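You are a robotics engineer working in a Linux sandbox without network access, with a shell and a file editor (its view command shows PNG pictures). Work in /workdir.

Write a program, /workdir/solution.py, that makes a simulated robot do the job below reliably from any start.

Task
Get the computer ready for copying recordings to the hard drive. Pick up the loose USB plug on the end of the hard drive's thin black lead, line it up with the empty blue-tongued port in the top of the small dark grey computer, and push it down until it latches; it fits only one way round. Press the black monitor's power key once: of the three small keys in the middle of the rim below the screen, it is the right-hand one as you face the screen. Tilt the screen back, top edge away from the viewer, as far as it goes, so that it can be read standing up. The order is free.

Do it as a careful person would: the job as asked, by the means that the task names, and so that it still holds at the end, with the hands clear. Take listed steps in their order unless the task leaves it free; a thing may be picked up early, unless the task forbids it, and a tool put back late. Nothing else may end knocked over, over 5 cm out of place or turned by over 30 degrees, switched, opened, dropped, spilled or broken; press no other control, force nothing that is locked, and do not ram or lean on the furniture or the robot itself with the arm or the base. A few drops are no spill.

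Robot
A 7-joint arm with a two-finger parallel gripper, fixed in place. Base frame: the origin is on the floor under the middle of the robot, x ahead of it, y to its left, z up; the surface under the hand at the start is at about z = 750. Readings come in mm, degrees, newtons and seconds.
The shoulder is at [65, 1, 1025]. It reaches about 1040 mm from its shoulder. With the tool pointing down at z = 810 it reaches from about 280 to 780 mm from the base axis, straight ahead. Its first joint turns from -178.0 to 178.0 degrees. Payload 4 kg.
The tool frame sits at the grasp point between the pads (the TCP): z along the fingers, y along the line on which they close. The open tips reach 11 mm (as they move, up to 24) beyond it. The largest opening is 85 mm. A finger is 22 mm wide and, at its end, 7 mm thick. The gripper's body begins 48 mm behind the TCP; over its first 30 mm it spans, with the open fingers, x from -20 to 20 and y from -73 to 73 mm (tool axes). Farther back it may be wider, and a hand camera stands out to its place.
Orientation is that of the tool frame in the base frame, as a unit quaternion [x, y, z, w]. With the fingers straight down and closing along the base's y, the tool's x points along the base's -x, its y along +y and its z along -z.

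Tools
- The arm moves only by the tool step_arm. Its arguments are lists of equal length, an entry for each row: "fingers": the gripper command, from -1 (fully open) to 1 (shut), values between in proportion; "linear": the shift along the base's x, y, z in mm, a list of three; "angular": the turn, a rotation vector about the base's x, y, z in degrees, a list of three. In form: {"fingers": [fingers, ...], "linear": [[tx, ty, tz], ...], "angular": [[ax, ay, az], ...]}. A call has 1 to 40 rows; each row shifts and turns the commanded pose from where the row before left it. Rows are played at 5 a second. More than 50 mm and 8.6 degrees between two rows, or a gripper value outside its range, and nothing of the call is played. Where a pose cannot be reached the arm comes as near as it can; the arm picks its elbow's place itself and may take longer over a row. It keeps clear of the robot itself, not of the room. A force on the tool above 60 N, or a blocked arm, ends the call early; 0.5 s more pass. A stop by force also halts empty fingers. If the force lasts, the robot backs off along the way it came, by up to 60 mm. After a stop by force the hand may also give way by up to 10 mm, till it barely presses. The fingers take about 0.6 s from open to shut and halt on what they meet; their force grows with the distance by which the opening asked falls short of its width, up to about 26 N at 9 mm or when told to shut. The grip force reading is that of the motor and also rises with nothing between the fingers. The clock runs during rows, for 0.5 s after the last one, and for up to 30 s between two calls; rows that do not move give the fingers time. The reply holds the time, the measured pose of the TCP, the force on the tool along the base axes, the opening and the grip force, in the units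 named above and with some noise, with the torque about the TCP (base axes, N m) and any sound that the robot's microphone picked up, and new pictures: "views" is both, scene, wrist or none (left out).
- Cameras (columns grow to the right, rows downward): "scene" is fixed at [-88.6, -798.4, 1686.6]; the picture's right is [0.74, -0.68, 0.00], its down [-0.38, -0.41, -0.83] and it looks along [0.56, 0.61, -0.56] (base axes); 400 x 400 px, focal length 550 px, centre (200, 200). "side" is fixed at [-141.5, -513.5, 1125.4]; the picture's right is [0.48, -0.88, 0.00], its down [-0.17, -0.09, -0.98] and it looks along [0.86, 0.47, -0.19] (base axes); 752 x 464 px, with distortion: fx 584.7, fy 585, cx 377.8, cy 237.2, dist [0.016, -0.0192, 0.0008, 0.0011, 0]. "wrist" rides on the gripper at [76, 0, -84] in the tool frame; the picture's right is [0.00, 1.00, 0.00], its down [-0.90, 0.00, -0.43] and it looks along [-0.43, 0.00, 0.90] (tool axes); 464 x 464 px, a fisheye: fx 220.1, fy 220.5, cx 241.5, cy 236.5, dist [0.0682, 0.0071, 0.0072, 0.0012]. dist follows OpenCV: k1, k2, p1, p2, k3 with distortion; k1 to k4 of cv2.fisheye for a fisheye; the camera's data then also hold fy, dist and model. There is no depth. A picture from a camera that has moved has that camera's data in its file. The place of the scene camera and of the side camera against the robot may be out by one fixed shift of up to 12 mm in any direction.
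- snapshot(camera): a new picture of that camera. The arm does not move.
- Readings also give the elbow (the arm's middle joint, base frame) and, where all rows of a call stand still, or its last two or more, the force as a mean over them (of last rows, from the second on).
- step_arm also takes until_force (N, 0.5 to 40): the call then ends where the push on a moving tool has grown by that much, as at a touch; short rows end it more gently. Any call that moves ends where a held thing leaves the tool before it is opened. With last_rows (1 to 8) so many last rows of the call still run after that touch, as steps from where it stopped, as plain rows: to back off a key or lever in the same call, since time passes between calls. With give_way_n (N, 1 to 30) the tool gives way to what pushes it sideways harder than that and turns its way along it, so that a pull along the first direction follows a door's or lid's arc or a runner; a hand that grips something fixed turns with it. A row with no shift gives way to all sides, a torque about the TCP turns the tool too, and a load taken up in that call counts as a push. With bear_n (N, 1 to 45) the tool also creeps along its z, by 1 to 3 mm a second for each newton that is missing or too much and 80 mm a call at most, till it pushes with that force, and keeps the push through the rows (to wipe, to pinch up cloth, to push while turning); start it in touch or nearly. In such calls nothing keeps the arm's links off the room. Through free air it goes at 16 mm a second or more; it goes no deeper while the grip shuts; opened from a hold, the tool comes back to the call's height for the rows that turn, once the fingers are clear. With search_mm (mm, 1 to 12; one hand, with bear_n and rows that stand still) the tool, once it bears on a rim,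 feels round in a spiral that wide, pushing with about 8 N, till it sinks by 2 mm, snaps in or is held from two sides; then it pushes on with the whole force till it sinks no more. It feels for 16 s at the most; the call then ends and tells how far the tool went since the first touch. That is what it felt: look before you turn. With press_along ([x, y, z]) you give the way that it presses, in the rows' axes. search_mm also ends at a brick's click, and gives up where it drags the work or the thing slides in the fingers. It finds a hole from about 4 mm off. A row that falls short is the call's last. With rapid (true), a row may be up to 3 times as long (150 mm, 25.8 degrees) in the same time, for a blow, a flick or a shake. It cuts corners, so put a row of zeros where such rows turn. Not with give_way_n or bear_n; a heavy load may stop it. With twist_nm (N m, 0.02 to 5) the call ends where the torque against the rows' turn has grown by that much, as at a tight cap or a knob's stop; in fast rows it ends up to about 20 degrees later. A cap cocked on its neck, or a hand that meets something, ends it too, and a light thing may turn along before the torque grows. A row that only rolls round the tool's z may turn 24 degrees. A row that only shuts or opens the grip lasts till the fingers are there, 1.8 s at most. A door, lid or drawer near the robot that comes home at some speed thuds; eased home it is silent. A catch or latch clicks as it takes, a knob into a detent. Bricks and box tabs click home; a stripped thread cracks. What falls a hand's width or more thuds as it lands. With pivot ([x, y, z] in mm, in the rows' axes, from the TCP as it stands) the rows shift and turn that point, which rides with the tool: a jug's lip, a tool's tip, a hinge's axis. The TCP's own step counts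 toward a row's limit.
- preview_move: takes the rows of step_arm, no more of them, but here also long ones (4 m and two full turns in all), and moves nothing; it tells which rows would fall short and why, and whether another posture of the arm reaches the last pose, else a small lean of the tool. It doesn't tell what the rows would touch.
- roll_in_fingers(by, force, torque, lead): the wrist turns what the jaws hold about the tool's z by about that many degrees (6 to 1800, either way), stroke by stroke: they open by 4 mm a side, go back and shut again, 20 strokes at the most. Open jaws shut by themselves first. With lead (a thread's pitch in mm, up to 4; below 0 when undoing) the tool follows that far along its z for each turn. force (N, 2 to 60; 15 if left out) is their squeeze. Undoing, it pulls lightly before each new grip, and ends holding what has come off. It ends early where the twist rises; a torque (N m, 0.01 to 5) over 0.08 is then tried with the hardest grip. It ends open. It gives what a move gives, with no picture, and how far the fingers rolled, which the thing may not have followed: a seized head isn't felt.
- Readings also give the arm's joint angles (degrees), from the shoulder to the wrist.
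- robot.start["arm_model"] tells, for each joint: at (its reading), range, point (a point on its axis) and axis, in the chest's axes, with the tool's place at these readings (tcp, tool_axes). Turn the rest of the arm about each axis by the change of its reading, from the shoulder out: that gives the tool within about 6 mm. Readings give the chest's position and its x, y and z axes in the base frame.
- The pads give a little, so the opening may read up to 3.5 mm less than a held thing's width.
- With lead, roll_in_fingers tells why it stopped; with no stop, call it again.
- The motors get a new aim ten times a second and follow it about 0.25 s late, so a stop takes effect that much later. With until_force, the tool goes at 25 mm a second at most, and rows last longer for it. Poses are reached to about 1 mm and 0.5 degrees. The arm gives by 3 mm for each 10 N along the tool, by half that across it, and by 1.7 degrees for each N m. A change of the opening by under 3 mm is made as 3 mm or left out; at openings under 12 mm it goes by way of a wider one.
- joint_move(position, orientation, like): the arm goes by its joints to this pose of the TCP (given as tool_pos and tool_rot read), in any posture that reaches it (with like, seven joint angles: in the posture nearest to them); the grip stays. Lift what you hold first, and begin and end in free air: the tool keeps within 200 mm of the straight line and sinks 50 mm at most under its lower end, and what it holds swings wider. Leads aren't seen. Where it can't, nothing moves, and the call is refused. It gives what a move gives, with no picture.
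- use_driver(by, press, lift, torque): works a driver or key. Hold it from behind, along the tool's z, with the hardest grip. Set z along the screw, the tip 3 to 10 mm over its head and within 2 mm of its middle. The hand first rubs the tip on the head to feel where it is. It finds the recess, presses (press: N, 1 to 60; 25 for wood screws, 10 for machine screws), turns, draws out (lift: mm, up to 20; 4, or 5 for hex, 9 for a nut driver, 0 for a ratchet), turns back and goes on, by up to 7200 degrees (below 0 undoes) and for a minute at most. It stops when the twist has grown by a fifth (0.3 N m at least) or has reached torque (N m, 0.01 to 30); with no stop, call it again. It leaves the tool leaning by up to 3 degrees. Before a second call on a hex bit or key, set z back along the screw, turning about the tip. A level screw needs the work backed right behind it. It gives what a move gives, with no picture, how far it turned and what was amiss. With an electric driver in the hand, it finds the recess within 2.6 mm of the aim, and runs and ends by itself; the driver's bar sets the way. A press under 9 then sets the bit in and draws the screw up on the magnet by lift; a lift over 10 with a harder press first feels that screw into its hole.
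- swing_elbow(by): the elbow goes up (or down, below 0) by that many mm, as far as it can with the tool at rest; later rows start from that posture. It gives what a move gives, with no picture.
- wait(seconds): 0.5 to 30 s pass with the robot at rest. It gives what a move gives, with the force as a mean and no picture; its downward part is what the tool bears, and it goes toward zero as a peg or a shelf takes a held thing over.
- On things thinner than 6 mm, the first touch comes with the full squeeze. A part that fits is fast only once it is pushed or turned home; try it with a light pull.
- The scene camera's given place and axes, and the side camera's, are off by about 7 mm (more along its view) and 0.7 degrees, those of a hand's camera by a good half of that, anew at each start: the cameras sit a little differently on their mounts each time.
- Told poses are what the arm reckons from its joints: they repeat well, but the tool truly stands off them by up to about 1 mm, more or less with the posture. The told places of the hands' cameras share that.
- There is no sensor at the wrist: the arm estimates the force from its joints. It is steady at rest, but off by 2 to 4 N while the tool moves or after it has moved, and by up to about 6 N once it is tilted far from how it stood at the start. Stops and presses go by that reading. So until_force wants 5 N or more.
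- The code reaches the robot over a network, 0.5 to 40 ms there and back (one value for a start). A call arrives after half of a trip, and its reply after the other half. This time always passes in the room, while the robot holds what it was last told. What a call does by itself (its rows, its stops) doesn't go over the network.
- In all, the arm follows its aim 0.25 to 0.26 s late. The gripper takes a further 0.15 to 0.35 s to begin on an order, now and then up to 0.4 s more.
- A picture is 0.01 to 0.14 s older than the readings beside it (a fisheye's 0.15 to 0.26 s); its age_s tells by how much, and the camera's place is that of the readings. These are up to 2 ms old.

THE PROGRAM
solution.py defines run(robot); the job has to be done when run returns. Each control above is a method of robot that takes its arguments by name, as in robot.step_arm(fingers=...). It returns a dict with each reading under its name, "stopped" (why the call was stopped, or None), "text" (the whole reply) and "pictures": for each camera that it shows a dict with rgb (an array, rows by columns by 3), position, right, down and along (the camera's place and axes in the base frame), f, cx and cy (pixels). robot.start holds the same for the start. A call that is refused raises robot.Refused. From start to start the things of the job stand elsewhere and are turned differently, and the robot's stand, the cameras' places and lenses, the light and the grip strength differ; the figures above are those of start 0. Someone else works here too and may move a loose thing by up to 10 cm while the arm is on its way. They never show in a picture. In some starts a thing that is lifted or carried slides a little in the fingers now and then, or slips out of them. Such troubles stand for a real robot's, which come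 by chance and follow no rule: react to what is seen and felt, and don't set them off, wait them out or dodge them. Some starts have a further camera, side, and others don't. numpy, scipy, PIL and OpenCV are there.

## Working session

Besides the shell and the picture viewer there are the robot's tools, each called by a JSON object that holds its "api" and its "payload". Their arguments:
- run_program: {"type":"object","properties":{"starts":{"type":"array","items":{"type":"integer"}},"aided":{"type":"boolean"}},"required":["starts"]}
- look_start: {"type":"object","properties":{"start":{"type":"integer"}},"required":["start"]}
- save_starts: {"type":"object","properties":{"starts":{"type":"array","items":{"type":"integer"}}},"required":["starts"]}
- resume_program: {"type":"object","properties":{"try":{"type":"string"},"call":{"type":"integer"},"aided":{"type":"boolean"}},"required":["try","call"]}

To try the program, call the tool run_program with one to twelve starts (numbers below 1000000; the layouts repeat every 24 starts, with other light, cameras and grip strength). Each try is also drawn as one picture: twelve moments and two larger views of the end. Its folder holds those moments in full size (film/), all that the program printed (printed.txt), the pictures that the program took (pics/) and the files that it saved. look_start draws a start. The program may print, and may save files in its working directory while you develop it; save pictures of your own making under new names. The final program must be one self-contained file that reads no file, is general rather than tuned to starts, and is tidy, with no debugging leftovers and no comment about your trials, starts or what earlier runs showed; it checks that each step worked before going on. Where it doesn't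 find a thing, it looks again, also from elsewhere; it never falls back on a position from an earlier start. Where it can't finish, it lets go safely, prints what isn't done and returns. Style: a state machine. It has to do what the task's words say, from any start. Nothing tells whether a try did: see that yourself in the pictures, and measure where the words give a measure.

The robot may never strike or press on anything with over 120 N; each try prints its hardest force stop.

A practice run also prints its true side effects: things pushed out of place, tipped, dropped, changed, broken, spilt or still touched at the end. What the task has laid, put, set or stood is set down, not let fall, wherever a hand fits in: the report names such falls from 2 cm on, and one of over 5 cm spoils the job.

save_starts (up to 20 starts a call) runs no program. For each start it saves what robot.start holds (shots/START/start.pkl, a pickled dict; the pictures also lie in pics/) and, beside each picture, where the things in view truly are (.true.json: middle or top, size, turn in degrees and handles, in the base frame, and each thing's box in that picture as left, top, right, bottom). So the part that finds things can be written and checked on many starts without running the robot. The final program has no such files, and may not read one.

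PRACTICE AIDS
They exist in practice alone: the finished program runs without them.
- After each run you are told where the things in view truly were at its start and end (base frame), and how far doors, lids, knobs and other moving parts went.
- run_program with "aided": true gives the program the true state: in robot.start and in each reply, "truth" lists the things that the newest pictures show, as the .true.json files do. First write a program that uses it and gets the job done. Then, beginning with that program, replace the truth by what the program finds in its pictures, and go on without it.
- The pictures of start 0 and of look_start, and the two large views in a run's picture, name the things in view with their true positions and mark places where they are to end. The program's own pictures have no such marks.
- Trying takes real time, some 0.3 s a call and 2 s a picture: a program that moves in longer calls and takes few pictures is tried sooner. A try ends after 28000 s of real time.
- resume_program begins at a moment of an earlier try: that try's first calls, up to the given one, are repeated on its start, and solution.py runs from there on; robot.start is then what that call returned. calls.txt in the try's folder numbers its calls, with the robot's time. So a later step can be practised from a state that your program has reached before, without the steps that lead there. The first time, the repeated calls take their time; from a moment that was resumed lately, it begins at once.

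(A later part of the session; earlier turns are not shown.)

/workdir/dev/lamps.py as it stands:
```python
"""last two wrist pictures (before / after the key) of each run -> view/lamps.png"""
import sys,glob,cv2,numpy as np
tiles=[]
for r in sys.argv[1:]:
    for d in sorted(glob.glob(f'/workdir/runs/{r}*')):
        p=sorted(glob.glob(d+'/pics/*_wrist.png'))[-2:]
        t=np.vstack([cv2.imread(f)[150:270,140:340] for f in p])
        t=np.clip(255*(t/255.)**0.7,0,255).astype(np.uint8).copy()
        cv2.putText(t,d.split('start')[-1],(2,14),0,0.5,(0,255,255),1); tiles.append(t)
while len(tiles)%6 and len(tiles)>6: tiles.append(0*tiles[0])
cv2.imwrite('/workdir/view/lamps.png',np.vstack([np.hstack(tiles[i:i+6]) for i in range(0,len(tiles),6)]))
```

{"api": "run_program", "payload": {"starts": [48000,48049,48098,48147,48196,48245,48294,48343,48392,48441,48490,48539], "aided": false}}

```text
start 48000: the program ran to its end; ended at 357 s after 195 calls; force stops 0; side effects: none; picture: runs/103_start48000/film.png
truly, at the start (base frame, mm): hard drive plug middle [442.0, -159.0, 757.0], turned 33.0 degrees; small computer middle [878.0, 175.0, 815.0], turned 172.0 degrees; monitor screen middle [636.0, -334.0, 962.0], turned to 0.0 degrees (shut -15.0, open 4.0)
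truly, at the end (base frame, mm): hard drive plug middle [913.0, 241.0, 891.0], turned 172.0 degrees; small computer middle [878.0, 175.0, 815.0], turned 172.0 degrees; monitor screen middle [648.0, -328.0, 968.0], turned to -15.0 degrees (shut -15.0, open 4.0)
truly, parts that move: monitor screen turns from -15 (shut) to 4 (open) degrees: 0 at the start, -15 to 0.3 on the way, -15 at the end; tuner display turns from -150 (shut) to 150 (open) degrees: -0 at the start, -0 to -0 on the way, -0 at the end; computer power button slides from 0 (shut) to 2 (open) mm: -0 at the start, -0 to -0 on the way, -0 at the end; capo lever turns from 0 (shut) to -24 (open) degrees: 0 at the start, 0 to 0 on the way, 0 at the end; spruce ukulele e string tuning peg turns from 0 (shut) to 360 (open) degrees: 0 at the start, 0 to 0 on the way, 0 at the end; pliers handle turns from 0 (shut) to 62 (open) degrees: -0 at the start, -0 to -0 on the way, -0 at the end; mahogany ukulele c string tuning peg turns from 0 (shut) to 360 (open) degrees: -0 at the start, -0 to -0 on the way, -0 at the end; mahogany ukulele g string tuning peg turns from 0 (shut) to 360 (open) degrees: -0 at the start, -0 to -0 on the way, -0 at the end

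start 48049: the program ran to its end; ended at 312 s after 173 calls; force stops 0; side effects: none; picture: runs/103_start48049/film.png
truly, at the start (base frame, mm): hard drive plug middle [442.0, -159.0, 757.0], turned 33.0 degrees; small computer middle [895.0, 124.0, 815.0], turned -179.0 degrees; monitor power key middle [621.0, -348.0, 820.0], slid to -0.0 (shut 0.0, open 1.0); monitor screen middle [636.0, -334.0, 962.0], turned to 0.0 degrees (shut -15.0, open 4.0); hard drive lead middle [540.0, -27.0, 753.0]
truly, at the end (base frame, mm): hard drive plug middle [921.0, 194.0, 892.0], turned -179.0 degrees; small computer middle [895.0, 124.0, 815.0], turned -179.0 degrees; monitor power key middle [602.0, -360.0, 836.0], slid to -0.0 (shut 0.0, open 1.0); monitor screen middle [648.0, -328.0, 968.0], turned to -15.0 degrees (shut -15.0, open 4.0)
truly, parts that move: monitor power key slides from 0 (shut) to 1 (open) mm: -0 at the start, -0 to -0 on the way, -0 at the end; monitor screen turns from -15 (shut) to 4 (open) degrees: 0 at the start, -15 to 0.3 on the way, -15 at the end; tuner display turns from -150 (shut) to 150 (open) degrees: -0 at the start, -0 to -0 on the way, -0 at the end; monitor dimmer key slides from 0 (shut) to 1 (open) mm: -0 at the start, -0 to -0 on the way, -0 at the end; monitor brighter key slides from 0 (shut) to 1 (open) mm: -0 at the start, -0 to -0 on the way, -0 at the end; computer power button slides from 0 (shut) to 2 (open) mm: -0 at the start, -0 to -0 on the way, -0 at the end; capo lever turns from 0 (shut) to -24 (open) degrees: 0 at the start, 0 to 0 on the way, 0 at the end; spruce ukulele g string tuning peg turns from 0 (shut) to 360 (open) degrees: -0 at the start, -0 to -0 on the way, -0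 at the end

start 48098: the program ran to its end; ended at 361 s after 197 calls; force stops 0; side effects: none; picture: runs/103_start48098/film.png
truly, at the start (base frame, mm): hard drive plug middle [442.0, -159.0, 757.0], turned 33.0 degrees; small computer middle [887.0, 132.0, 815.0], turned -98.0 degrees; monitor screen middle [636.0, -334.0, 962.0], turned to 0.0 degrees (shut -15.0, open 4.0); tuner display middle [516.0, -295.0, 800.0], turned to -0.0 degrees (shut -150.0, open 150.0); side cutting pliers middle [352.0, -279.0, 757.0], turned -90.0 degrees; hard drive lead middle [540.0, -27.0, 753.0]
truly, at the end (base frame, mm): hard drive plug middle [821.0, 167.0, 891.0], turned -98.0 degrees; small computer middle [887.0, 132.0, 815.0], turned -98.0 degrees; monitor power key middle [602.0, -361.0, 836.0], slid to -0.0 (shut 0.0, open 1.0); monitor screen middle [648.0, -328.0, 968.0], turned to -15.0 degrees (shut -15.0, open 4.0)
truly, parts that move: monitor screen turns from -15 (shut) to 4 (open) degrees: 0 at the start, -15 to 0.2 on the way, -15 at the end; tuner display turns from -150 (shut) to 150 (open) degrees: -0 at the start, -0 to -0 on the way, -0 at the end; computer power button slides from 0 (shut) to 2 (open) mm: -0 at the start, -0 to -0 on the way, -0 at the end; capo lever turns from 0 (shut) to -24 (open) degrees: 0 at the start, 0 to 0 on the way, 0 at the end; spruce ukulele g string tuning peg turns from 0 (shut) to 360 (open) degrees: -0 at the start, -0 to -0 on the way, -0 at the end; spruce ukulele e string tuning peg turns from 0 (shut) to 360 (open) degrees: 0 at the start, 0 to 0 on the way, 0 at the end; pliers handle turns from 0 (shut) to 62 (open) degrees: -0 at the start, -0 to -0 on the way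, -0 at the end; mahogany ukulele c string tuning peg turns from 0 (shut) to 360 (open) degrees: -0 at the start, -0 to -0 on the way, -0 at the end

start 48147: the program ran to its end; ended at 332 s after 179 calls; force stops 0; side effects: none; picture: runs/103_start48147/film.png
truly, at the start (base frame, mm): hard drive plug middle [442.0, -159.0, 757.0], turned 33.0 degrees; small computer middle [881.0, 111.0, 815.0], turned -98.0 degrees; monitor screen middle [636.0, -334.0, 962.0], turned to 0.0 degrees (shut -15.0, open 4.0); tuner display middle [516.0, -295.0, 800.0], turned to -0.0 degrees (shut -150.0, open 150.0); clip tuner middle [513.0, -304.0, 774.0], turned -26.0 degrees; hard drive lead middle [540.0, -27.0, 753.0]; pliers handle middle [433.0, -278.0, 758.0], turned to -0.0 degrees (shut 0.0, open 62.0); mahogany ukulele c string tuning peg middle [460.0, -318.0, 768.0], turned to -0.0 degrees (shut 0.0, open 360.0); side cutting pliers middle [352.0, -279.0, 757.0], turned -90.0 degrees; mahogany ukulele g string tuning peg middle [445.0, -349.0, 776.0], turned to -0.0 degrees (shut 0.0, open 360.0); monitor middle [660.0, -320.0, 844.0], turned -59.0 degrees; mahogany ukulele e string tuning peg middle [536.0, -355.0, 767.0], turned to -0.0 degrees (shut 0.0, open 360.0); mahogany ukulele a string tuning peg middle [521.0, -386.0, 776.0], turned to -0.0 degrees (shut 0.0, open 360.0); nail clipper lever middle [437.0, -393.0, 768.0], turned to -0.0 degrees (shut 0.0, open 28.0); external hard drive middle [690.0, -25.0, 758.0], turned -90.0 degrees; string packet flap middle [407.0, -382.0, 756.0], turned to 0.0 degrees (shut 0.0, open 88.0)
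truly, at the end (base frame, mm): hard drive plug middle [815.0, 145.0, 891.0], turned -98.0 degrees; small computer middle [881.0, 111.0, 815.0], turned -98.0 degrees; monitor screen middle [648.0, -328.0, 968.0], turned to -15.0 degrees (shut -15.0, open 4.0)
truly, parts that move: monitor screen turns from -15 (shut) to 4 (open) degrees: 0 at the start, -15 to 0.3 on the way, -15 at the end; tuner display turns from -150 (shut) to 150 (open) degrees: -0 at the start, -0 to -0 on the way, -0 at the end; pliers handle turns from 0 (shut) to 62 (open) degrees: -0 at the start, -0 to -0 on the way, -0 at the end; mahogany ukulele c string tuning peg turns from 0 (shut) to 360 (open) degrees: -0 at the start, -0 to -0 on the way, -0 at the end; mahogany ukulele g string tuning peg turns from 0 (shut) to 360 (open) degrees: -0 at the start, -0 to -0 on the way, -0 at the end; mahogany ukulele e string tuning peg turns from 0 (shut) to 360 (open) degrees: -0 at the start, -0 to -0 on the way, -0 at the end; mahogany ukulele a string tuning peg turns from 0 (shut) to 360 (open) degrees: -0 at the start, -0 to -0 on the way, -0 at the end; nail clipper lever turns from 0 (shut) to 28 (open) degrees: -0 at the start, -0 to -0 on the way, -0 at the end

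start 48196: the program ran to its end; ended at 316 s after 169 calls; force stops 0; side effects: none; picture: runs/103_start48196/film.png
truly, at the start (base frame, mm): hard drive plug middle [442.0, -159.0, 757.0], turned 33.0 degrees; small computer middle [896.0, 142.0, 815.0], turned 166.0 degrees; monitor power key middle [621.0, -348.0, 820.0], slid to -0.0 (shut 0.0, open 1.0); monitor screen middle [636.0, -334.0, 962.0], turned to 0.0 degrees (shut -15.0, open 4.0)
truly, at the end (base frame, mm): hard drive plug middle [937.0, 204.0, 891.0], turned 167.0 degrees; small computer middle [896.0, 142.0, 815.0], turned 166.0 degrees; monitor power key middle [602.0, -360.0, 836.0], slid to -0.0 (shut 0.0, open 1.0); monitor screen middle [648.0, -328.0, 968.0], turned to -15.0 degrees (shut -15.0, open 4.0)
truly, parts that move: monitor power key slides from 0 (shut) to 1 (open) mm: -0 at the start, -0 to -0 on the way, -0 at the end; monitor screen turns from -15 (shut) to 4 (open) degrees: 0 at the start, -15 to 0.3 on the way, -15 at the end; computer power button slides from 0 (shut) to 2 (open) mm: -0 at the start, -0 to -0 on the way, -0 at the end; capo lever turns from 0 (shut) to -24 (open) degrees: 0 at the start, 0 to 0 on the way, 0 at the end; spruce ukulele e string tuning peg turns from 0 (shut) to 360 (open) degrees: 0 at the start, 0 to 0 on the way, 0 at the end; spruce ukulele a string tuning peg turns from 0 (shut) to 360 (open) degrees: 0 at the start, 0 to 0 on the way, 0 at the end; tuner display turns from -150 (shut) to 150 (open) degrees: -0 at the start, -0 to -0 on the way, -0 at the end; pliers handle turns from 0 (shut) to 62 (open) degrees: -0 at the start, -0 to -0 on the way, -0 at the end

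start 48245: the program ran to its end; ended at 532 s after 281 calls; force stops 0; side effects: none; picture: runs/103_start48245/film.png
truly, at the start (base frame, mm): hard drive plug middle [442.0, -209.0, 757.0], turned 33.0 degrees; small computer middle [851.0, 60.0, 815.0], turned 178.0 degrees; monitor screen middle [636.0, -384.0, 962.0], turned to 0.0 degrees (shut -15.0, open 4.0); hard drive lead middle [540.0, -77.0, 753.0]; video plug middle [778.0, 2.0, 895.0], turned 178.0 degrees; tuner display middle [516.0, -345.0, 800.0], turned to -0.0 degrees (shut -150.0, open 150.0); external hard drive middle [690.0, -75.0, 758.0], turned -90.0 degrees; pliers handle middle [433.0, -328.0, 758.0], turned to -0.0 degrees (shut 0.0, open 62.0); monitor video lead middle [732.0, -169.0, 789.0]; clip tuner middle [513.0, -354.0, 774.0], turned -26.0 degrees; side cutting pliers middle [352.0, -329.0, 757.0], turned -90.0 degrees; mahogany ukulele c string tuning peg middle [460.0, -368.0, 768.0], turned to -0.0 degrees (shut 0.0, open 360.0); tuner clip lever middle [510.0, -359.0, 761.0], turned to -3.3 degrees (shut -3.0, open 20.0)
truly, at the end (base frame, mm): hard drive plug middle [878.0, 129.0, 891.0], turned 179.0 degrees; small computer middle [851.0, 60.0, 815.0], turned 178.0 degrees; monitor screen middle [648.0, -378.0, 968.0], turned to -15.0 degrees (shut -15.0, open 4.0)
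truly, parts that move: monitor screen turns from -15 (shut) to 4 (open) degrees: 0 at the start, -15 to 0.4 on the way, -15 at the end; tuner display turns from -150 (shut) to 150 (open) degrees: -0 at the start, -0 to -0 on the way, -0 at the end; pliers handle turns from 0 (shut) to 62 (open) degrees: -0 at the start, -0 to -0 on the way, -0 at the end; mahogany ukulele c string tuning peg turns from 0 (shut) to 360 (open) degrees: -0 at the start, -0 to -0 on the way, -0 at the end; tuner clip lever turns from -3 (shut) to 20 (open) degrees: -3.3 at the start, -3.3 to -3.3 on the way, -3.3 at the end; spruce ukulele e string tuning peg turns from 0 (shut) to 360 (open) degrees: 0 at the start, 0 to 0 on the way, 0 at the end; spruce ukulele a string tuning peg turns from 0 (shut) to 360 (open) degrees: 0 at the start, 0 to 0 on the way, 0 at the end; computer power button slides from 0 (shut) to 2 (open) mm: -0 at the start, -0 to -0 on the way, -0 at the end
shift_plug: the plug is not where it was seen
seek_plug: the plug is not in sight
seek_plug: the plug is not in sight

start 48294: the program ran to its end; ended at 313 s after 171 calls; force stops 0; side effects: none; picture: runs/103_start48294/film.png
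truly, at the start (base frame, mm): hard drive plug middle [442.0, -209.0, 757.0], turned 33.0 degrees; small computer middle [901.0, 42.0, 815.0], turned -174.0 degrees; monitor power key middle [621.0, -398.0, 820.0], slid to -0.0 (shut 0.0, open 1.0); monitor screen middle [636.0, -384.0, 962.0], turned to 0.1 degrees (shut -15.0, open 4.0)
truly, at the end (base frame, mm): hard drive plug middle [919.0, 114.0, 891.0], turned -175.0 degrees; small computer middle [901.0, 42.0, 815.0], turned -174.0 degrees; monitor power key middle [602.0, -410.0, 836.0], slid to -0.0 (shut 0.0, open 1.0); monitor screen middle [648.0, -378.0, 968.0], turned to -15.0 degrees (shut -15.0, open 4.0)
truly, parts that move: monitor power key slides from 0 (shut) to 1 (open) mm: -0 at the start, -0 to -0 on the way, -0 at the end; monitor screen turns from -15 (shut) to 4 (open) degrees: 0.1 at the start, -15 to 0.2 on the way, -15 at the end; computer power button slides from 0 (shut) to 2 (open) mm: -0 at the start, -0 to -0 on the way, -0 at the end; capo lever turns from 0 (shut) to -24 (open) degrees: 0 at the start, 0 to 0 on the way, 0 at the end; spruce ukulele c string tuning peg turns from 0 (shut) to 360 (open) degrees: -0 at the start, -0 to -0 on the way, -0 at the end; spruce ukulele e string tuning peg turns from 0 (shut) to 360 (open) degrees: 0 at the start, 0 to 0 on the way, 0 at the end; spruce ukulele a string tuning peg turns from 0 (shut) to 360 (open) degrees: 0 at the start, 0 to 0 on the way, 0 at the end; tuner display turns from -150 (shut) to 150 (open) degrees: -0 at the start, -0 to -0 on the way, -0 at the end

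start 48343: the program ran to its end; ended at 318 s after 172 calls; force stops 0; side effects: none; picture: runs/103_start48343/film.png
truly, at the start (base frame, mm): hard drive plug middle [442.0, -159.0, 757.0], turned 33.0 degrees; small computer middle [850.0, 46.0, 815.0], turned 180.0 degrees; monitor screen middle [636.0, -334.0, 962.0], turned to 0.0 degrees (shut -15.0, open 4.0)
truly, at the end (base frame, mm): hard drive plug middle [875.0, 115.0, 891.0], turned 179.0 degrees; small computer middle [850.0, 46.0, 815.0], turned 180.0 degrees; monitor screen middle [648.0, -328.0, 968.0], turned to -15.0 degrees (shut -15.0, open 4.0)
truly, parts that move: monitor screen turns from -15 (shut) to 4 (open) degrees: 0 at the start, -15 to 0.4 on the way, -15 at the end; tuner display turns from -150 (shut) to 150 (open) degrees: -0 at the start, -0 to -0 on the way, -0 at the end; computer power button slides from 0 (shut) to 2 (open) mm: -0 at the start, -0 to -0 on the way, -0 at the end; capo lever turns from 0 (shut) to -24 (open) degrees: 0 at the start, 0 to 0 on the way, 0 at the end; spruce ukulele c string tuning peg turns from 0 (shut) to 360 (open) degrees: -0 at the start, -0 to -0 on the way, -0 at the end; spruce ukulele g string tuning peg turns from 0 (shut) to 360 (open) degrees: -0 at the start, -0 to -0 on the way, -0 at the end; pliers handle turns from 0 (shut) to 62 (open) degrees: -0 at the start, -0 to -0 on the way, -0 at the end; mahogany ukulele c string tuning peg turns from 0 (shut) to 360 (open) degrees: -0 at the start, -0 to -0 on the way, -0 at the end

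start 48392: the program ran to its end; ended at 312 s after 173 calls; force stops 0; side effects: none; picture: runs/103_start48392/film.png
truly, at the start (base frame, mm): hard drive plug middle [442.0, -159.0, 757.0], turned 33.0 degrees; small computer middle [893.0, 99.0, 815.0], turned -175.0 degrees; monitor screen middle [636.0, -334.0, 962.0], turned to 0.0 degrees (shut -15.0, open 4.0); side cutting pliers middle [353.0, -279.0, 757.0], turned -90.0 degrees; tuner display middle [516.0, -295.0, 800.0], turned to -0.0 degrees (shut -150.0, open 150.0)
truly, at the end (base frame, mm): hard drive plug middle [912.0, 171.0, 891.0], turned -174.0 degrees; small computer middle [893.0, 99.0, 815.0], turned -175.0 degrees; monitor screen middle [648.0, -327.0, 968.0], turned to -15.0 degrees (shut -15.0, open 4.0)
truly, parts that move: monitor screen turns from -15 (shut) to 4 (open) degrees: 0 at the start, -15 to 0.3 on the way, -15 at the end; tuner display turns from -150 (shut) to 150 (open) degrees: -0 at the start, -0 to -0 on the way, -0 at the end; computer power button slides from 0 (shut) to 2 (open) mm: -0 at the start, -0 to -0 on the way, -0 at the end; capo lever turns from 0 (shut) to -24 (open) degrees: 0 at the start, 0 to 0 on the way, 0 at the end; spruce ukulele c string tuning peg turns from 0 (shut) to 360 (open) degrees: -0 at the start, -0 to -0 on the way, -0 at the end; spruce ukulele g string tuning peg turns from 0 (shut) to 360 (open) degrees: -0 at the start, -0 to -0 on the way, -0 at the end; spruce ukulele e string tuning peg turns from 0 (shut) to 360 (open) degrees: 0 at the start, 0 to 0 on the way, 0 at the end; pliers handle turns from 0 (shut) to 62 (open) degrees: -0 at the start, -0 to -0 on the way, -0 at the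 end

start 48441: the program ran to its end; ended at 346 s after 180 calls; force stops 0; side effects: none; picture: runs/103_start48441/film.png
truly, at the start (base frame, mm): hard drive plug middle [442.0, -159.0, 757.0], turned 33.0 degrees; small computer middle [886.0, 126.0, 815.0], turned -82.0 degrees; monitor power key middle [621.0, -348.0, 820.0], slid to -0.0 (shut 0.0, open 1.0); monitor screen middle [636.0, -334.0, 962.0], turned to 0.0 degrees (shut -15.0, open 4.0); side cutting pliers middle [353.0, -279.0, 757.0], turned -90.0 degrees; tuner display middle [516.0, -295.0, 800.0], turned to -0.0 degrees (shut -150.0, open 150.0); pliers handle middle [433.0, -278.0, 758.0], turned to -0.0 degrees (shut 0.0, open 62.0); medium white string offcut middle [422.0, -297.0, 752.0]; mahogany ukulele c string tuning peg middle [460.0, -318.0, 768.0], turned to -0.0 degrees (shut 0.0, open 360.0); mahogany ukulele g string tuning peg middle [445.0, -348.0, 776.0], turned to -0.0 degrees (shut 0.0, open 360.0); clip tuner middle [513.0, -304.0, 774.0], turned -26.0 degrees
truly, at the end (base frame, mm): hard drive plug middle [813.0, 142.0, 891.0], turned -82.0 degrees; small computer middle [886.0, 126.0, 815.0], turned -82.0 degrees; monitor power key middle [602.0, -360.0, 836.0], slid to -0.0 (shut 0.0, open 1.0); monitor screen middle [648.0, -327.0, 968.0], turned to -15.0 degrees (shut -15.0, open 4.0)
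truly, parts that move: monitor power key slides from 0 (shut) to 1 (open) mm: -0 at the start, -0 to -0 on the way, -0 at the end; monitor screen turns from -15 (shut) to 4 (open) degrees: 0 at the start, -15 to 0.3 on the way, -15 at the end; tuner display turns from -150 (shut) to 150 (open) degrees: -0 at the start, -0 to -0 on the way, -0 at the end; pliers handle turns from 0 (shut) to 62 (open) degrees: -0 at the start, -0 to -0 on the way, -0 at the end; mahogany ukulele c string tuning peg turns from 0 (shut) to 360 (open) degrees: -0 at the start, -0 to -0 on the way, -0 at the end; mahogany ukulele g string tuning peg turns from 0 (shut) to 360 (open) degrees: -0 at the start, -0 to -0 on the way, -0 at the end; monitor dimmer key slides from 0 (shut) to 1 (open) mm: -0 at the start, -0 to -0 on the way, -0 at the end; monitor brighter key slides from 0 (shut) to 1 (open) mm: -0 at the start, -0 to -0 on the way, -0 at the end

start 48490: the program ran to its end; ended at 287 s after 166 calls; force stops 0; side effects: none; picture: runs/103_start48490/film.png
truly, at the start (base frame, mm): hard drive plug middle [442.0, -159.0, 757.0], turned 33.0 degrees; small computer middle [933.0, 89.0, 815.0], turned 179.0 degrees; monitor power key middle [621.0, -348.0, 820.0], slid to -0.0 (shut 0.0, open 1.0); monitor screen middle [636.0, -334.0, 962.0], turned to 0.0 degrees (shut -15.0, open 4.0); tuner display middle [516.0, -295.0, 800.0], turned to -0.0 degrees (shut -150.0, open 150.0); monitor dimmer key middle [599.0, -312.0, 820.0], slid to -0.0 (shut 0.0, open 1.0); pliers handle middle [433.0, -278.0, 758.0], turned to -0.0 degrees (shut 0.0, open 62.0); clip tuner middle [513.0, -304.0, 774.0], turned -26.0 degrees; mahogany ukulele c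 string tuning peg middle [460.0, -318.0, 768.0], turned to -0.0 degrees (shut 0.0, open 360.0); mahogany ukulele g string tuning peg middle [445.0, -349.0, 776.0], turned to -0.0 degrees (shut 0.0, open 360.0); side cutting pliers middle [352.0, -279.0, 757.0], turned -90.0 degrees; monitor brighter key middle [610.0, -330.0, 820.0], slid to -0.0 (shut 0.0, open 1.0); nail clipper lever middle [437.0, -393.0, 768.0], turned to -0.0 degrees (shut 0.0, open 28.0); mahogany ukulele e string tuning peg middle [536.0, -355.0, 767.0], turned to -0.0 degrees (shut 0.0, open 360.0); long white string offcut middle [314.0, -342.0, 754.0]; string packet flap middle [407.0, -382.0, 756.0], turned to 0.0 degrees (shut 0.0, open 88.0)
truly, at the end (base frame, mm): hard drive plug middle [960.0, 158.0, 891.0], turned 179.0 degrees; small computer middle [933.0, 89.0, 815.0], turned 179.0 degrees; monitor power key middle [602.0, -360.0, 836.0], slid to -0.0 (shut 0.0, open 1.0); monitor screen middle [648.0, -328.0, 968.0], turned to -15.0 degrees (shut -15.0, open 4.0)
truly, parts that move: monitor power key slides from 0 (shut) to 1 (open) mm: -0 at the start, -0 to -0 on the way, -0 at the end; monitor screen turns from -15 (shut) to 4 (open) degrees: 0 at the start, -15 to 0.2 on the way, -15 at the end; tuner display turns from -150 (shut) to 150 (open) degrees: -0 at the start, -0 to -0 on the way, -0 at the end; monitor dimmer key slides from 0 (shut) to 1 (open) mm: -0 at the start, -0 to -0 on the way, -0 at the end; pliers handle turns from 0 (shut) to 62 (open) degrees: -0 at the start, -0 to -0 on the way, -0 at the end; mahogany ukulele c string tuning peg turns from 0 (shut) to 360 (open) degrees: -0 at the start, -0 to -0 on the way, -0 at the end; mahogany ukulele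 g string tuning peg turns from 0 (shut) to 360 (open) degrees: -0 at the start, -0 to -0 on the way, -0 at the end; monitor brighter key slides from 0 (shut) to 1 (open) mm: -0 at the start, -0 to -0 on the way, -0 at the end

start 48539: the program ran to its end; ended at 290 s after 166 calls; force stops 0; side effects: none; picture: runs/103_start48539/film.png
truly, at the start (base frame, mm): hard drive plug middle [442.0, -159.0, 757.0], turned 33.0 degrees; small computer middle [888.0, 133.0, 815.0], turned -176.0 degrees; monitor screen middle [636.0, -334.0, 962.0], turned to 0.1 degrees (shut -15.0, open 4.0)
truly, at the end (base frame, mm): hard drive plug middle [909.0, 204.0, 891.0], turned -176.0 degrees; small computer middle [888.0, 133.0, 815.0], turned -176.0 degrees; monitor screen middle [648.0, -328.0, 968.0], turned to -15.0 degrees (shut -15.0, open 4.0)
truly, parts that move: monitor screen turns from -15 (shut) to 4 (open) degrees: 0.1 at the start, -15 to 0.3 on the way, -15 at the end; computer power button slides from 0 (shut) to 2 (open) mm: -0 at the start, -0 to -0 on the way, -0 at the end; capo lever turns from 0 (shut) to -24 (open) degrees: 0 at the start, 0 to 0 on the way, 0 at the end; spruce ukulele e string tuning peg turns from 0 (shut) to 360 (open) degrees: 0 at the start, 0 to 0 on the way, 0 at the end; tuner display turns from -150 (shut) to 150 (open) degrees: -0 at the start, -0 to -0 on the way, -0 at the end; pliers handle turns from 0 (shut) to 62 (open) degrees: -0 at the start, -0 to -0 on the way, -0 at the end; mahogany ukulele c string tuning peg turns from 0 (shut) to 360 (open) degrees: -0 at the start, -0 to -0 on the way, -0 at the end; mahogany ukulele g string tuning peg turns from 0 (shut) to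 360 (open) degrees: -0 at the start, -0 to -0 on the way, -0 at the end
```

```bash
cd /workdir && python3 dev/lamps.py 103; for d in runs/103_*; do echo $d $(wc -c < $d/printed.txt); done; ls runs/103_start48245 runs/103_start48245/pics; cat runs/103_start48245/calls.txt | head -150
```

```text
runs/103_start48000 0
runs/103_start48049 0
runs/103_start48098 0
runs/103_start48147 0
runs/103_start48196 0
runs/103_start48245 118
runs/103_start48294 0
runs/103_start48343 0
runs/103_start48392 0
runs/103_start48441 0
runs/103_start48490 0
runs/103_start48539 0
runs/103_start48245:
calls.txt
film
film.png
pics
printed.txt
solution.py

runs/103_start48245/pics:
000_scene.json
000_scene.png
000_side.json
000_side.png
000_wrist.json
000_wrist.png
005_wrist.json
005_wrist.png
008_wrist.json
008_wrist.png
010_wrist.json
010_wrist.png
013_wrist.json
013_wrist.png
017_wrist.json
017_wrist.png
021_wrist.json
021_wrist.png
026_wrist.json
026_wrist.png
030_wrist.json
030_wrist.png
034_wrist.json
034_wrist.png
039_wrist.json
039_wrist.png
046_wrist.json
046_wrist.png
064_wrist.json
064_wrist.png
073_wrist.json
073_wrist.png
076_wrist.json
076_wrist.png
078_wrist.json
078_wrist.png
081_wrist.json
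081_wrist.png
083_wrist.json
083_wrist.png
086_wrist.json
086_wrist.png
088_wrist.json
088_wrist.png
091_wrist.json
091_wrist.png
093_wrist.json
093_wrist.png
097_wrist.json
097_wrist.png
099_wrist.json
099_wrist.png
107_wrist.json
107_wrist.png
109_wrist.json
109_wrist.png
111_wrist.json
111_wrist.png
114_wrist.json
114_wrist.png
116_wrist.json
116_wrist.png
119_wrist.json
119_wrist.png
121_wrist.json
121_wrist.png
134_wrist.json
134_wrist.png
136_wrist.json
136_wrist.png
139_wrist.json
139_wrist.png
141_wrist.json
141_wrist.png
143_wrist.json
143_wrist.png
146_wrist.json
146_wrist.png
148_wrist.json
148_wrist.png
150_wrist.json
150_wrist.png
153_wrist.json
153_wrist.png
156_wrist.json
156_wrist.png
164_wrist.json
164_wrist.png
167_wrist.json
167_wrist.png
173_wrist.json
173_wrist.png
176_wrist.json
176_wrist.png
178_wrist.json
178_wrist.png
180_wrist.json
180_wrist.png
182_wrist.json
182_wrist.png
185_wrist.json
185_wrist.png
187_wrist.json
187_wrist.png
198_wrist.json
198_wrist.png
200_wrist.json
200_wrist.png
202_wrist.json
202_wrist.png
204_wrist.json
204_wrist.png
208_wrist.json
208_wrist.png
217_wrist.json
217_wrist.png
255_wrist.json
255_wrist.png
258_wrist.json
258_wrist.png
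260_wrist.json
260_wrist.png
265_wrist.json
265_wrist.png
291_wrist.json
291_wrist.png
1 3.2 s joint_move
2 6.3 s joint_move
3 9.4 s joint_move
4 10.6 s step_arm
5 12.8 s joint_move
6 13.9 s step_arm
7 16.2 s joint_move
8 17.3 s step_arm
9 19.6 s joint_move
10 20.7 s step_arm
11 28.4 s joint_move
12 30.3 s joint_move
13 31.4 s step_arm
14 34.3 s joint_move
15 35.2 s step_arm
16 36.3 s step_arm
17 37.2 s step_arm
18 38.6 s joint_move
19 42.1 s joint_move
20 43.2 s step_arm
21 45.9 s joint_move
22 47.9 s joint_move
23 49.0 s step_arm
24 51.2 s joint_move
25 53.0 s joint_move
26 54.1 s step_arm
27 56.3 s joint_move
28 59.5 s joint_move
29 61.5 s joint_move
30 62.6 s step_arm
31 64.9 s joint_move
32 66.9 s joint_move
33 70.3 s joint_move
34 73.6 s joint_move
35 74.7 s step_arm
36 77.2 s step_arm
37 78.3 s step_arm
38 80.0 s step_arm
39 81.9 s step_arm
40 83.6 s step_arm
41 85.9 s step_arm
42 88.1 s step_arm
43 89.0 s step_arm
44 91.9 s step_arm
45 93.8 s step_arm
46 95.3 s step_arm
47 96.2 s step_arm
48 98.5 s step_arm
49 99.6 s step_arm
50 101.6 s step_arm
51 103.2 s step_arm
52 104.0 s step_arm
53 105.5 s step_arm
54 108.2 s joint_move
55 110.8 s joint_move
56 111.9 s step_arm
57 114.4 s joint_move
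58 115.5 s step_arm
59 118.5 s joint_move
60 119.6 s step_arm
61 122.2 s joint_move
62 123.3 s step_arm
63 126.3 s joint_move
64 127.4 s step_arm
65 130.9 s joint_move
66 132.0 s step_arm
67 135.8 s joint_move
68 136.9 s step_arm
69 140.9 s joint_move
70 142.0 s step_arm
71 145.1 s joint_move
72 146.2 s step_arm
73 149.9 s joint_move
74 152.1 s joint_move
75 153.2 s step_arm
76 157.3 s joint_move
77 158.4 s step_arm
78 161.4 s joint_move
79 163.9 s joint_move
80 166.7 s joint_move
81 168.9 s joint_move
82 171.2 s joint_move
83 172.3 s step_arm
84 175.3 s joint_move
85 176.4 s step_arm
86 177.5 s joint_move
87 178.6 s step_arm
88 181.8 s joint_move
89 182.9 s step_arm
90 186.6 s joint_move
91 187.7 s step_arm
92 191.5 s joint_move
93 192.6 s step_arm
94 195.6 s joint_move
95 196.7 s step_arm
96 199.7 s step_arm
97 201.2 s step_arm
98 202.1 s step_arm
99 203.6 s step_arm
100 206.0 s joint_move
101 208.3 s joint_move
102 210.6 s joint_move
103 212.8 s joint_move
104 215.2 s joint_move
105 217.5 s joint_move
106 218.6 s step_arm
107 221.7 s joint_move
108 222.8 s step_arm
109 226.1 s joint_move
110 227.2 s step_arm
111 230.3 s joint_move
112 231.4 s step_arm
113 234.1 s joint_move
114 235.2 s step_arm
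115 238.2 s joint_move
116 239.3 s step_arm
117 242.2 s joint_move
118 243.3 s step_arm
119 247.3 s joint_move
120 248.4 s step_arm
121 251.5 s joint_move
122 252.6 s step_arm
123 255.9 s joint_move
124 258.2 s joint_move
125 259.3 s step_arm
126 263.6 s joint_move
127 266.0 s joint_move
128 268.7 s joint_move
129 271.4 s joint_move
130 274.1 s joint_move
131 276.8 s joint_move
132 277.9 s step_arm
133 282.2 s joint_move
134 283.3 s step_arm
135 286.3 s joint_move
136 288.8 s joint_move
137 291.6 s joint_move
138 293.8 s joint_move
139 296.1 s joint_move
140 297.2 s step_arm
141 300.3 s joint_move
142 301.4 s step_arm
143 302.6 s joint_move
144 303.6 s step_arm
145 306.8 s joint_move
146 307.9 s step_arm
147 311.4 s joint_move
148 312.5 s step_arm
149 316.6 s joint_move
150 317.7 s step_arm
```

View /workdir/view/lamps.png

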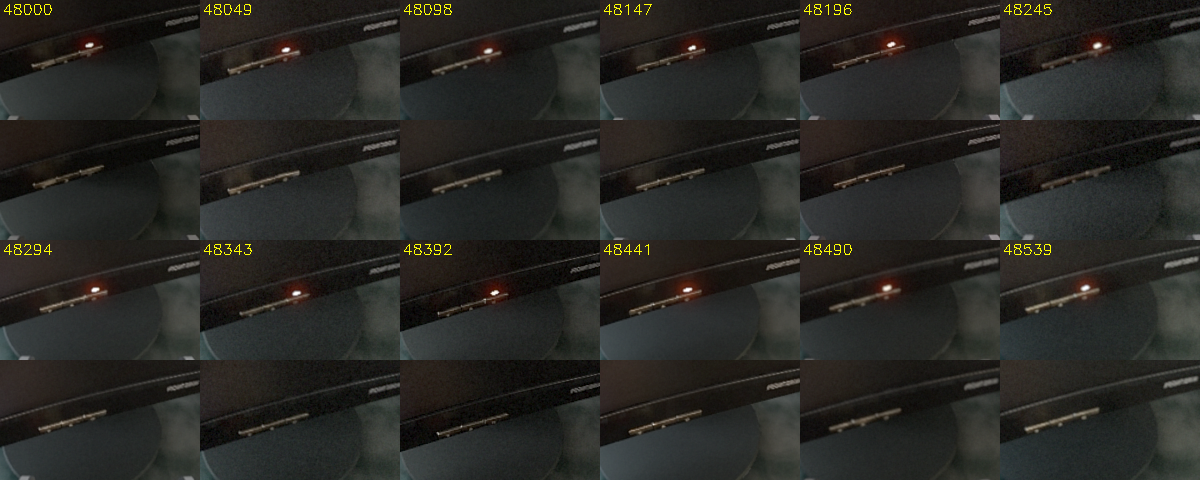

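View /workdir/runs/103_start48245/film.png

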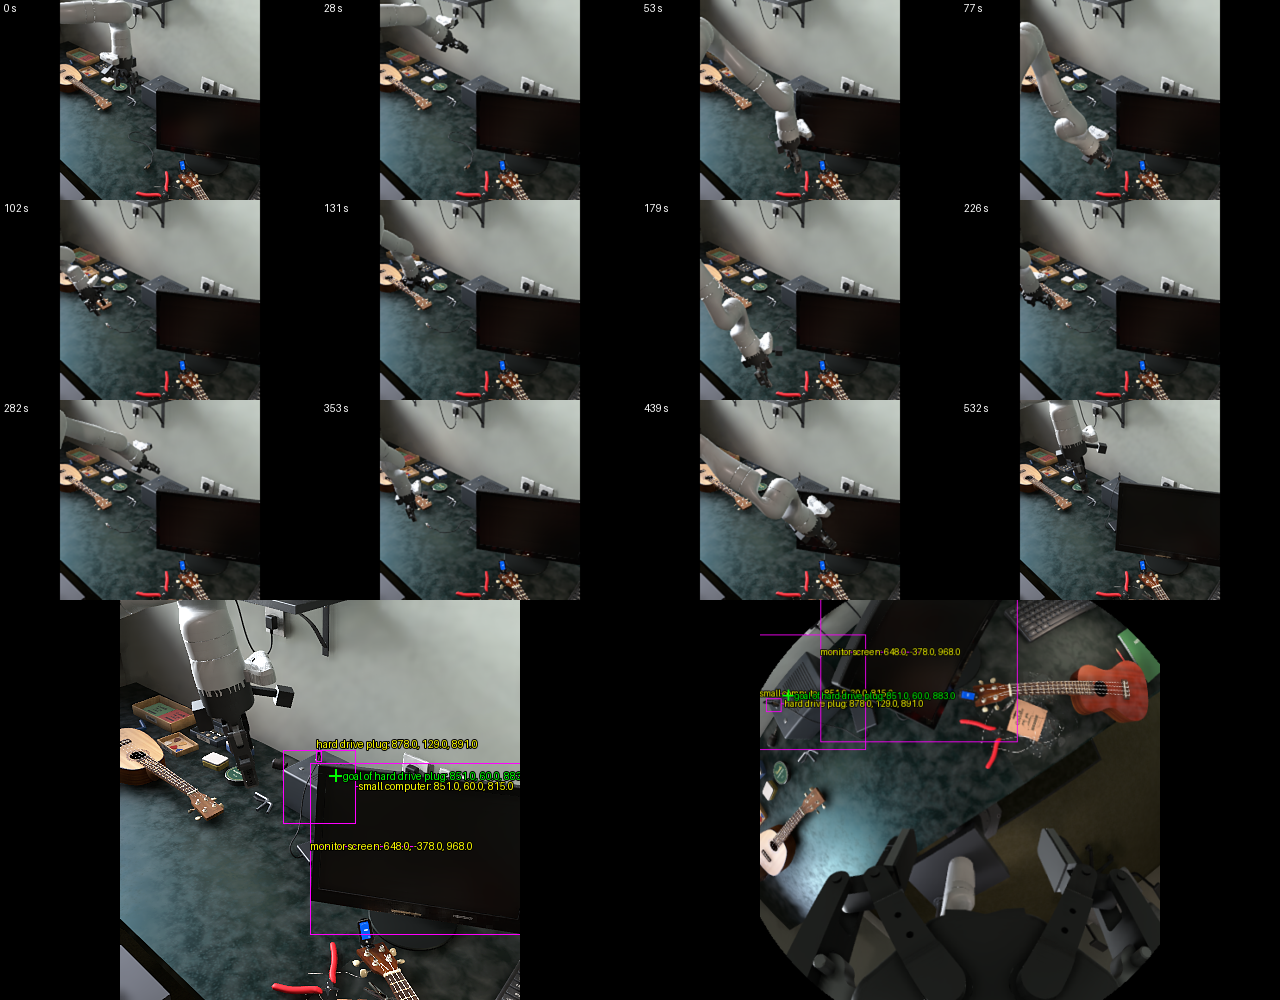

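```bash
cd /workdir; ls dev; cat runs/103_start48245/pics/064_wrist.json
```

```text
__pycache__
build.py
cal.py
cal2.py
cal3.pkl
cal3.py
chk.sh
core.py
crop.py
exp008.py
exp013.py
exp021.py
exp022.py
exp033.py
exp_carry.py
exp_edge.py
exp_misgrip.py
exp_shift.py
fake.py
final_061.py
final_085.py
final_094.py
final_103.py
geo.py
grip.py
grip2.py
grip3.py
har.py
ins.sh
keyexp.py
kin.py
ks.py
kt.sh
labelviews.pkl
lamps.py
lg.sh
lib.py
mont.py
nd.sh
ov.py
p1.py
p2.py
peek.py
peek2.py
pl.sh
pm.py
res.sh
sl.sh
sol_dev.py
st.sh
summ.py
sw.py
t1.py
t10.py
t11.py
t12.py
t13.py
t14.py
t15.py
t2.py
t20.py
t21.py
t22.py
t23.py
t24.py
t25.py
t26.py
t3.py
t30.py
t31.py
t32.py
t4.py
t40.py
t41.py
t5.py
t6.py
t7.py
t8.py
t9.py
tl.py
unused.py
vm.py
wc.py
wrap.py
{"position": [500.1, 141.1, 976.7], "right": [-0.8163, -0.5777, 0.0058], "down": [-0.5773, 0.8153, -0.044], "along": [0.0208, -0.0393, -0.999], "f": 220.1, "cx": 241.5, "cy": 236.5, "fy": 220.5, "dist": [0.0682, 0.0071, 0.0072, 0.0012], "model": "fisheye", "age_s": 0.168}
```

```bash
cd /workdir && python3 - <<'E'
import cv2, numpy as np
ims=[]
for n in ["046","064","073","076","173","176","178","180","182","185","187","198"]:
    im=cv2.imread(f"runs/103_start48245/pics/{n}_wrist.png")
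    cv2.putText(im,n,(5,20),0,0.7,(0,255,255),2)
    ims.append(im)
cv2.imwrite("view/s48245.png",np.vstack([np.hstack(ims[i:i+4]) for i in (0,4,8)]))
E
```

```text
(no output)
```

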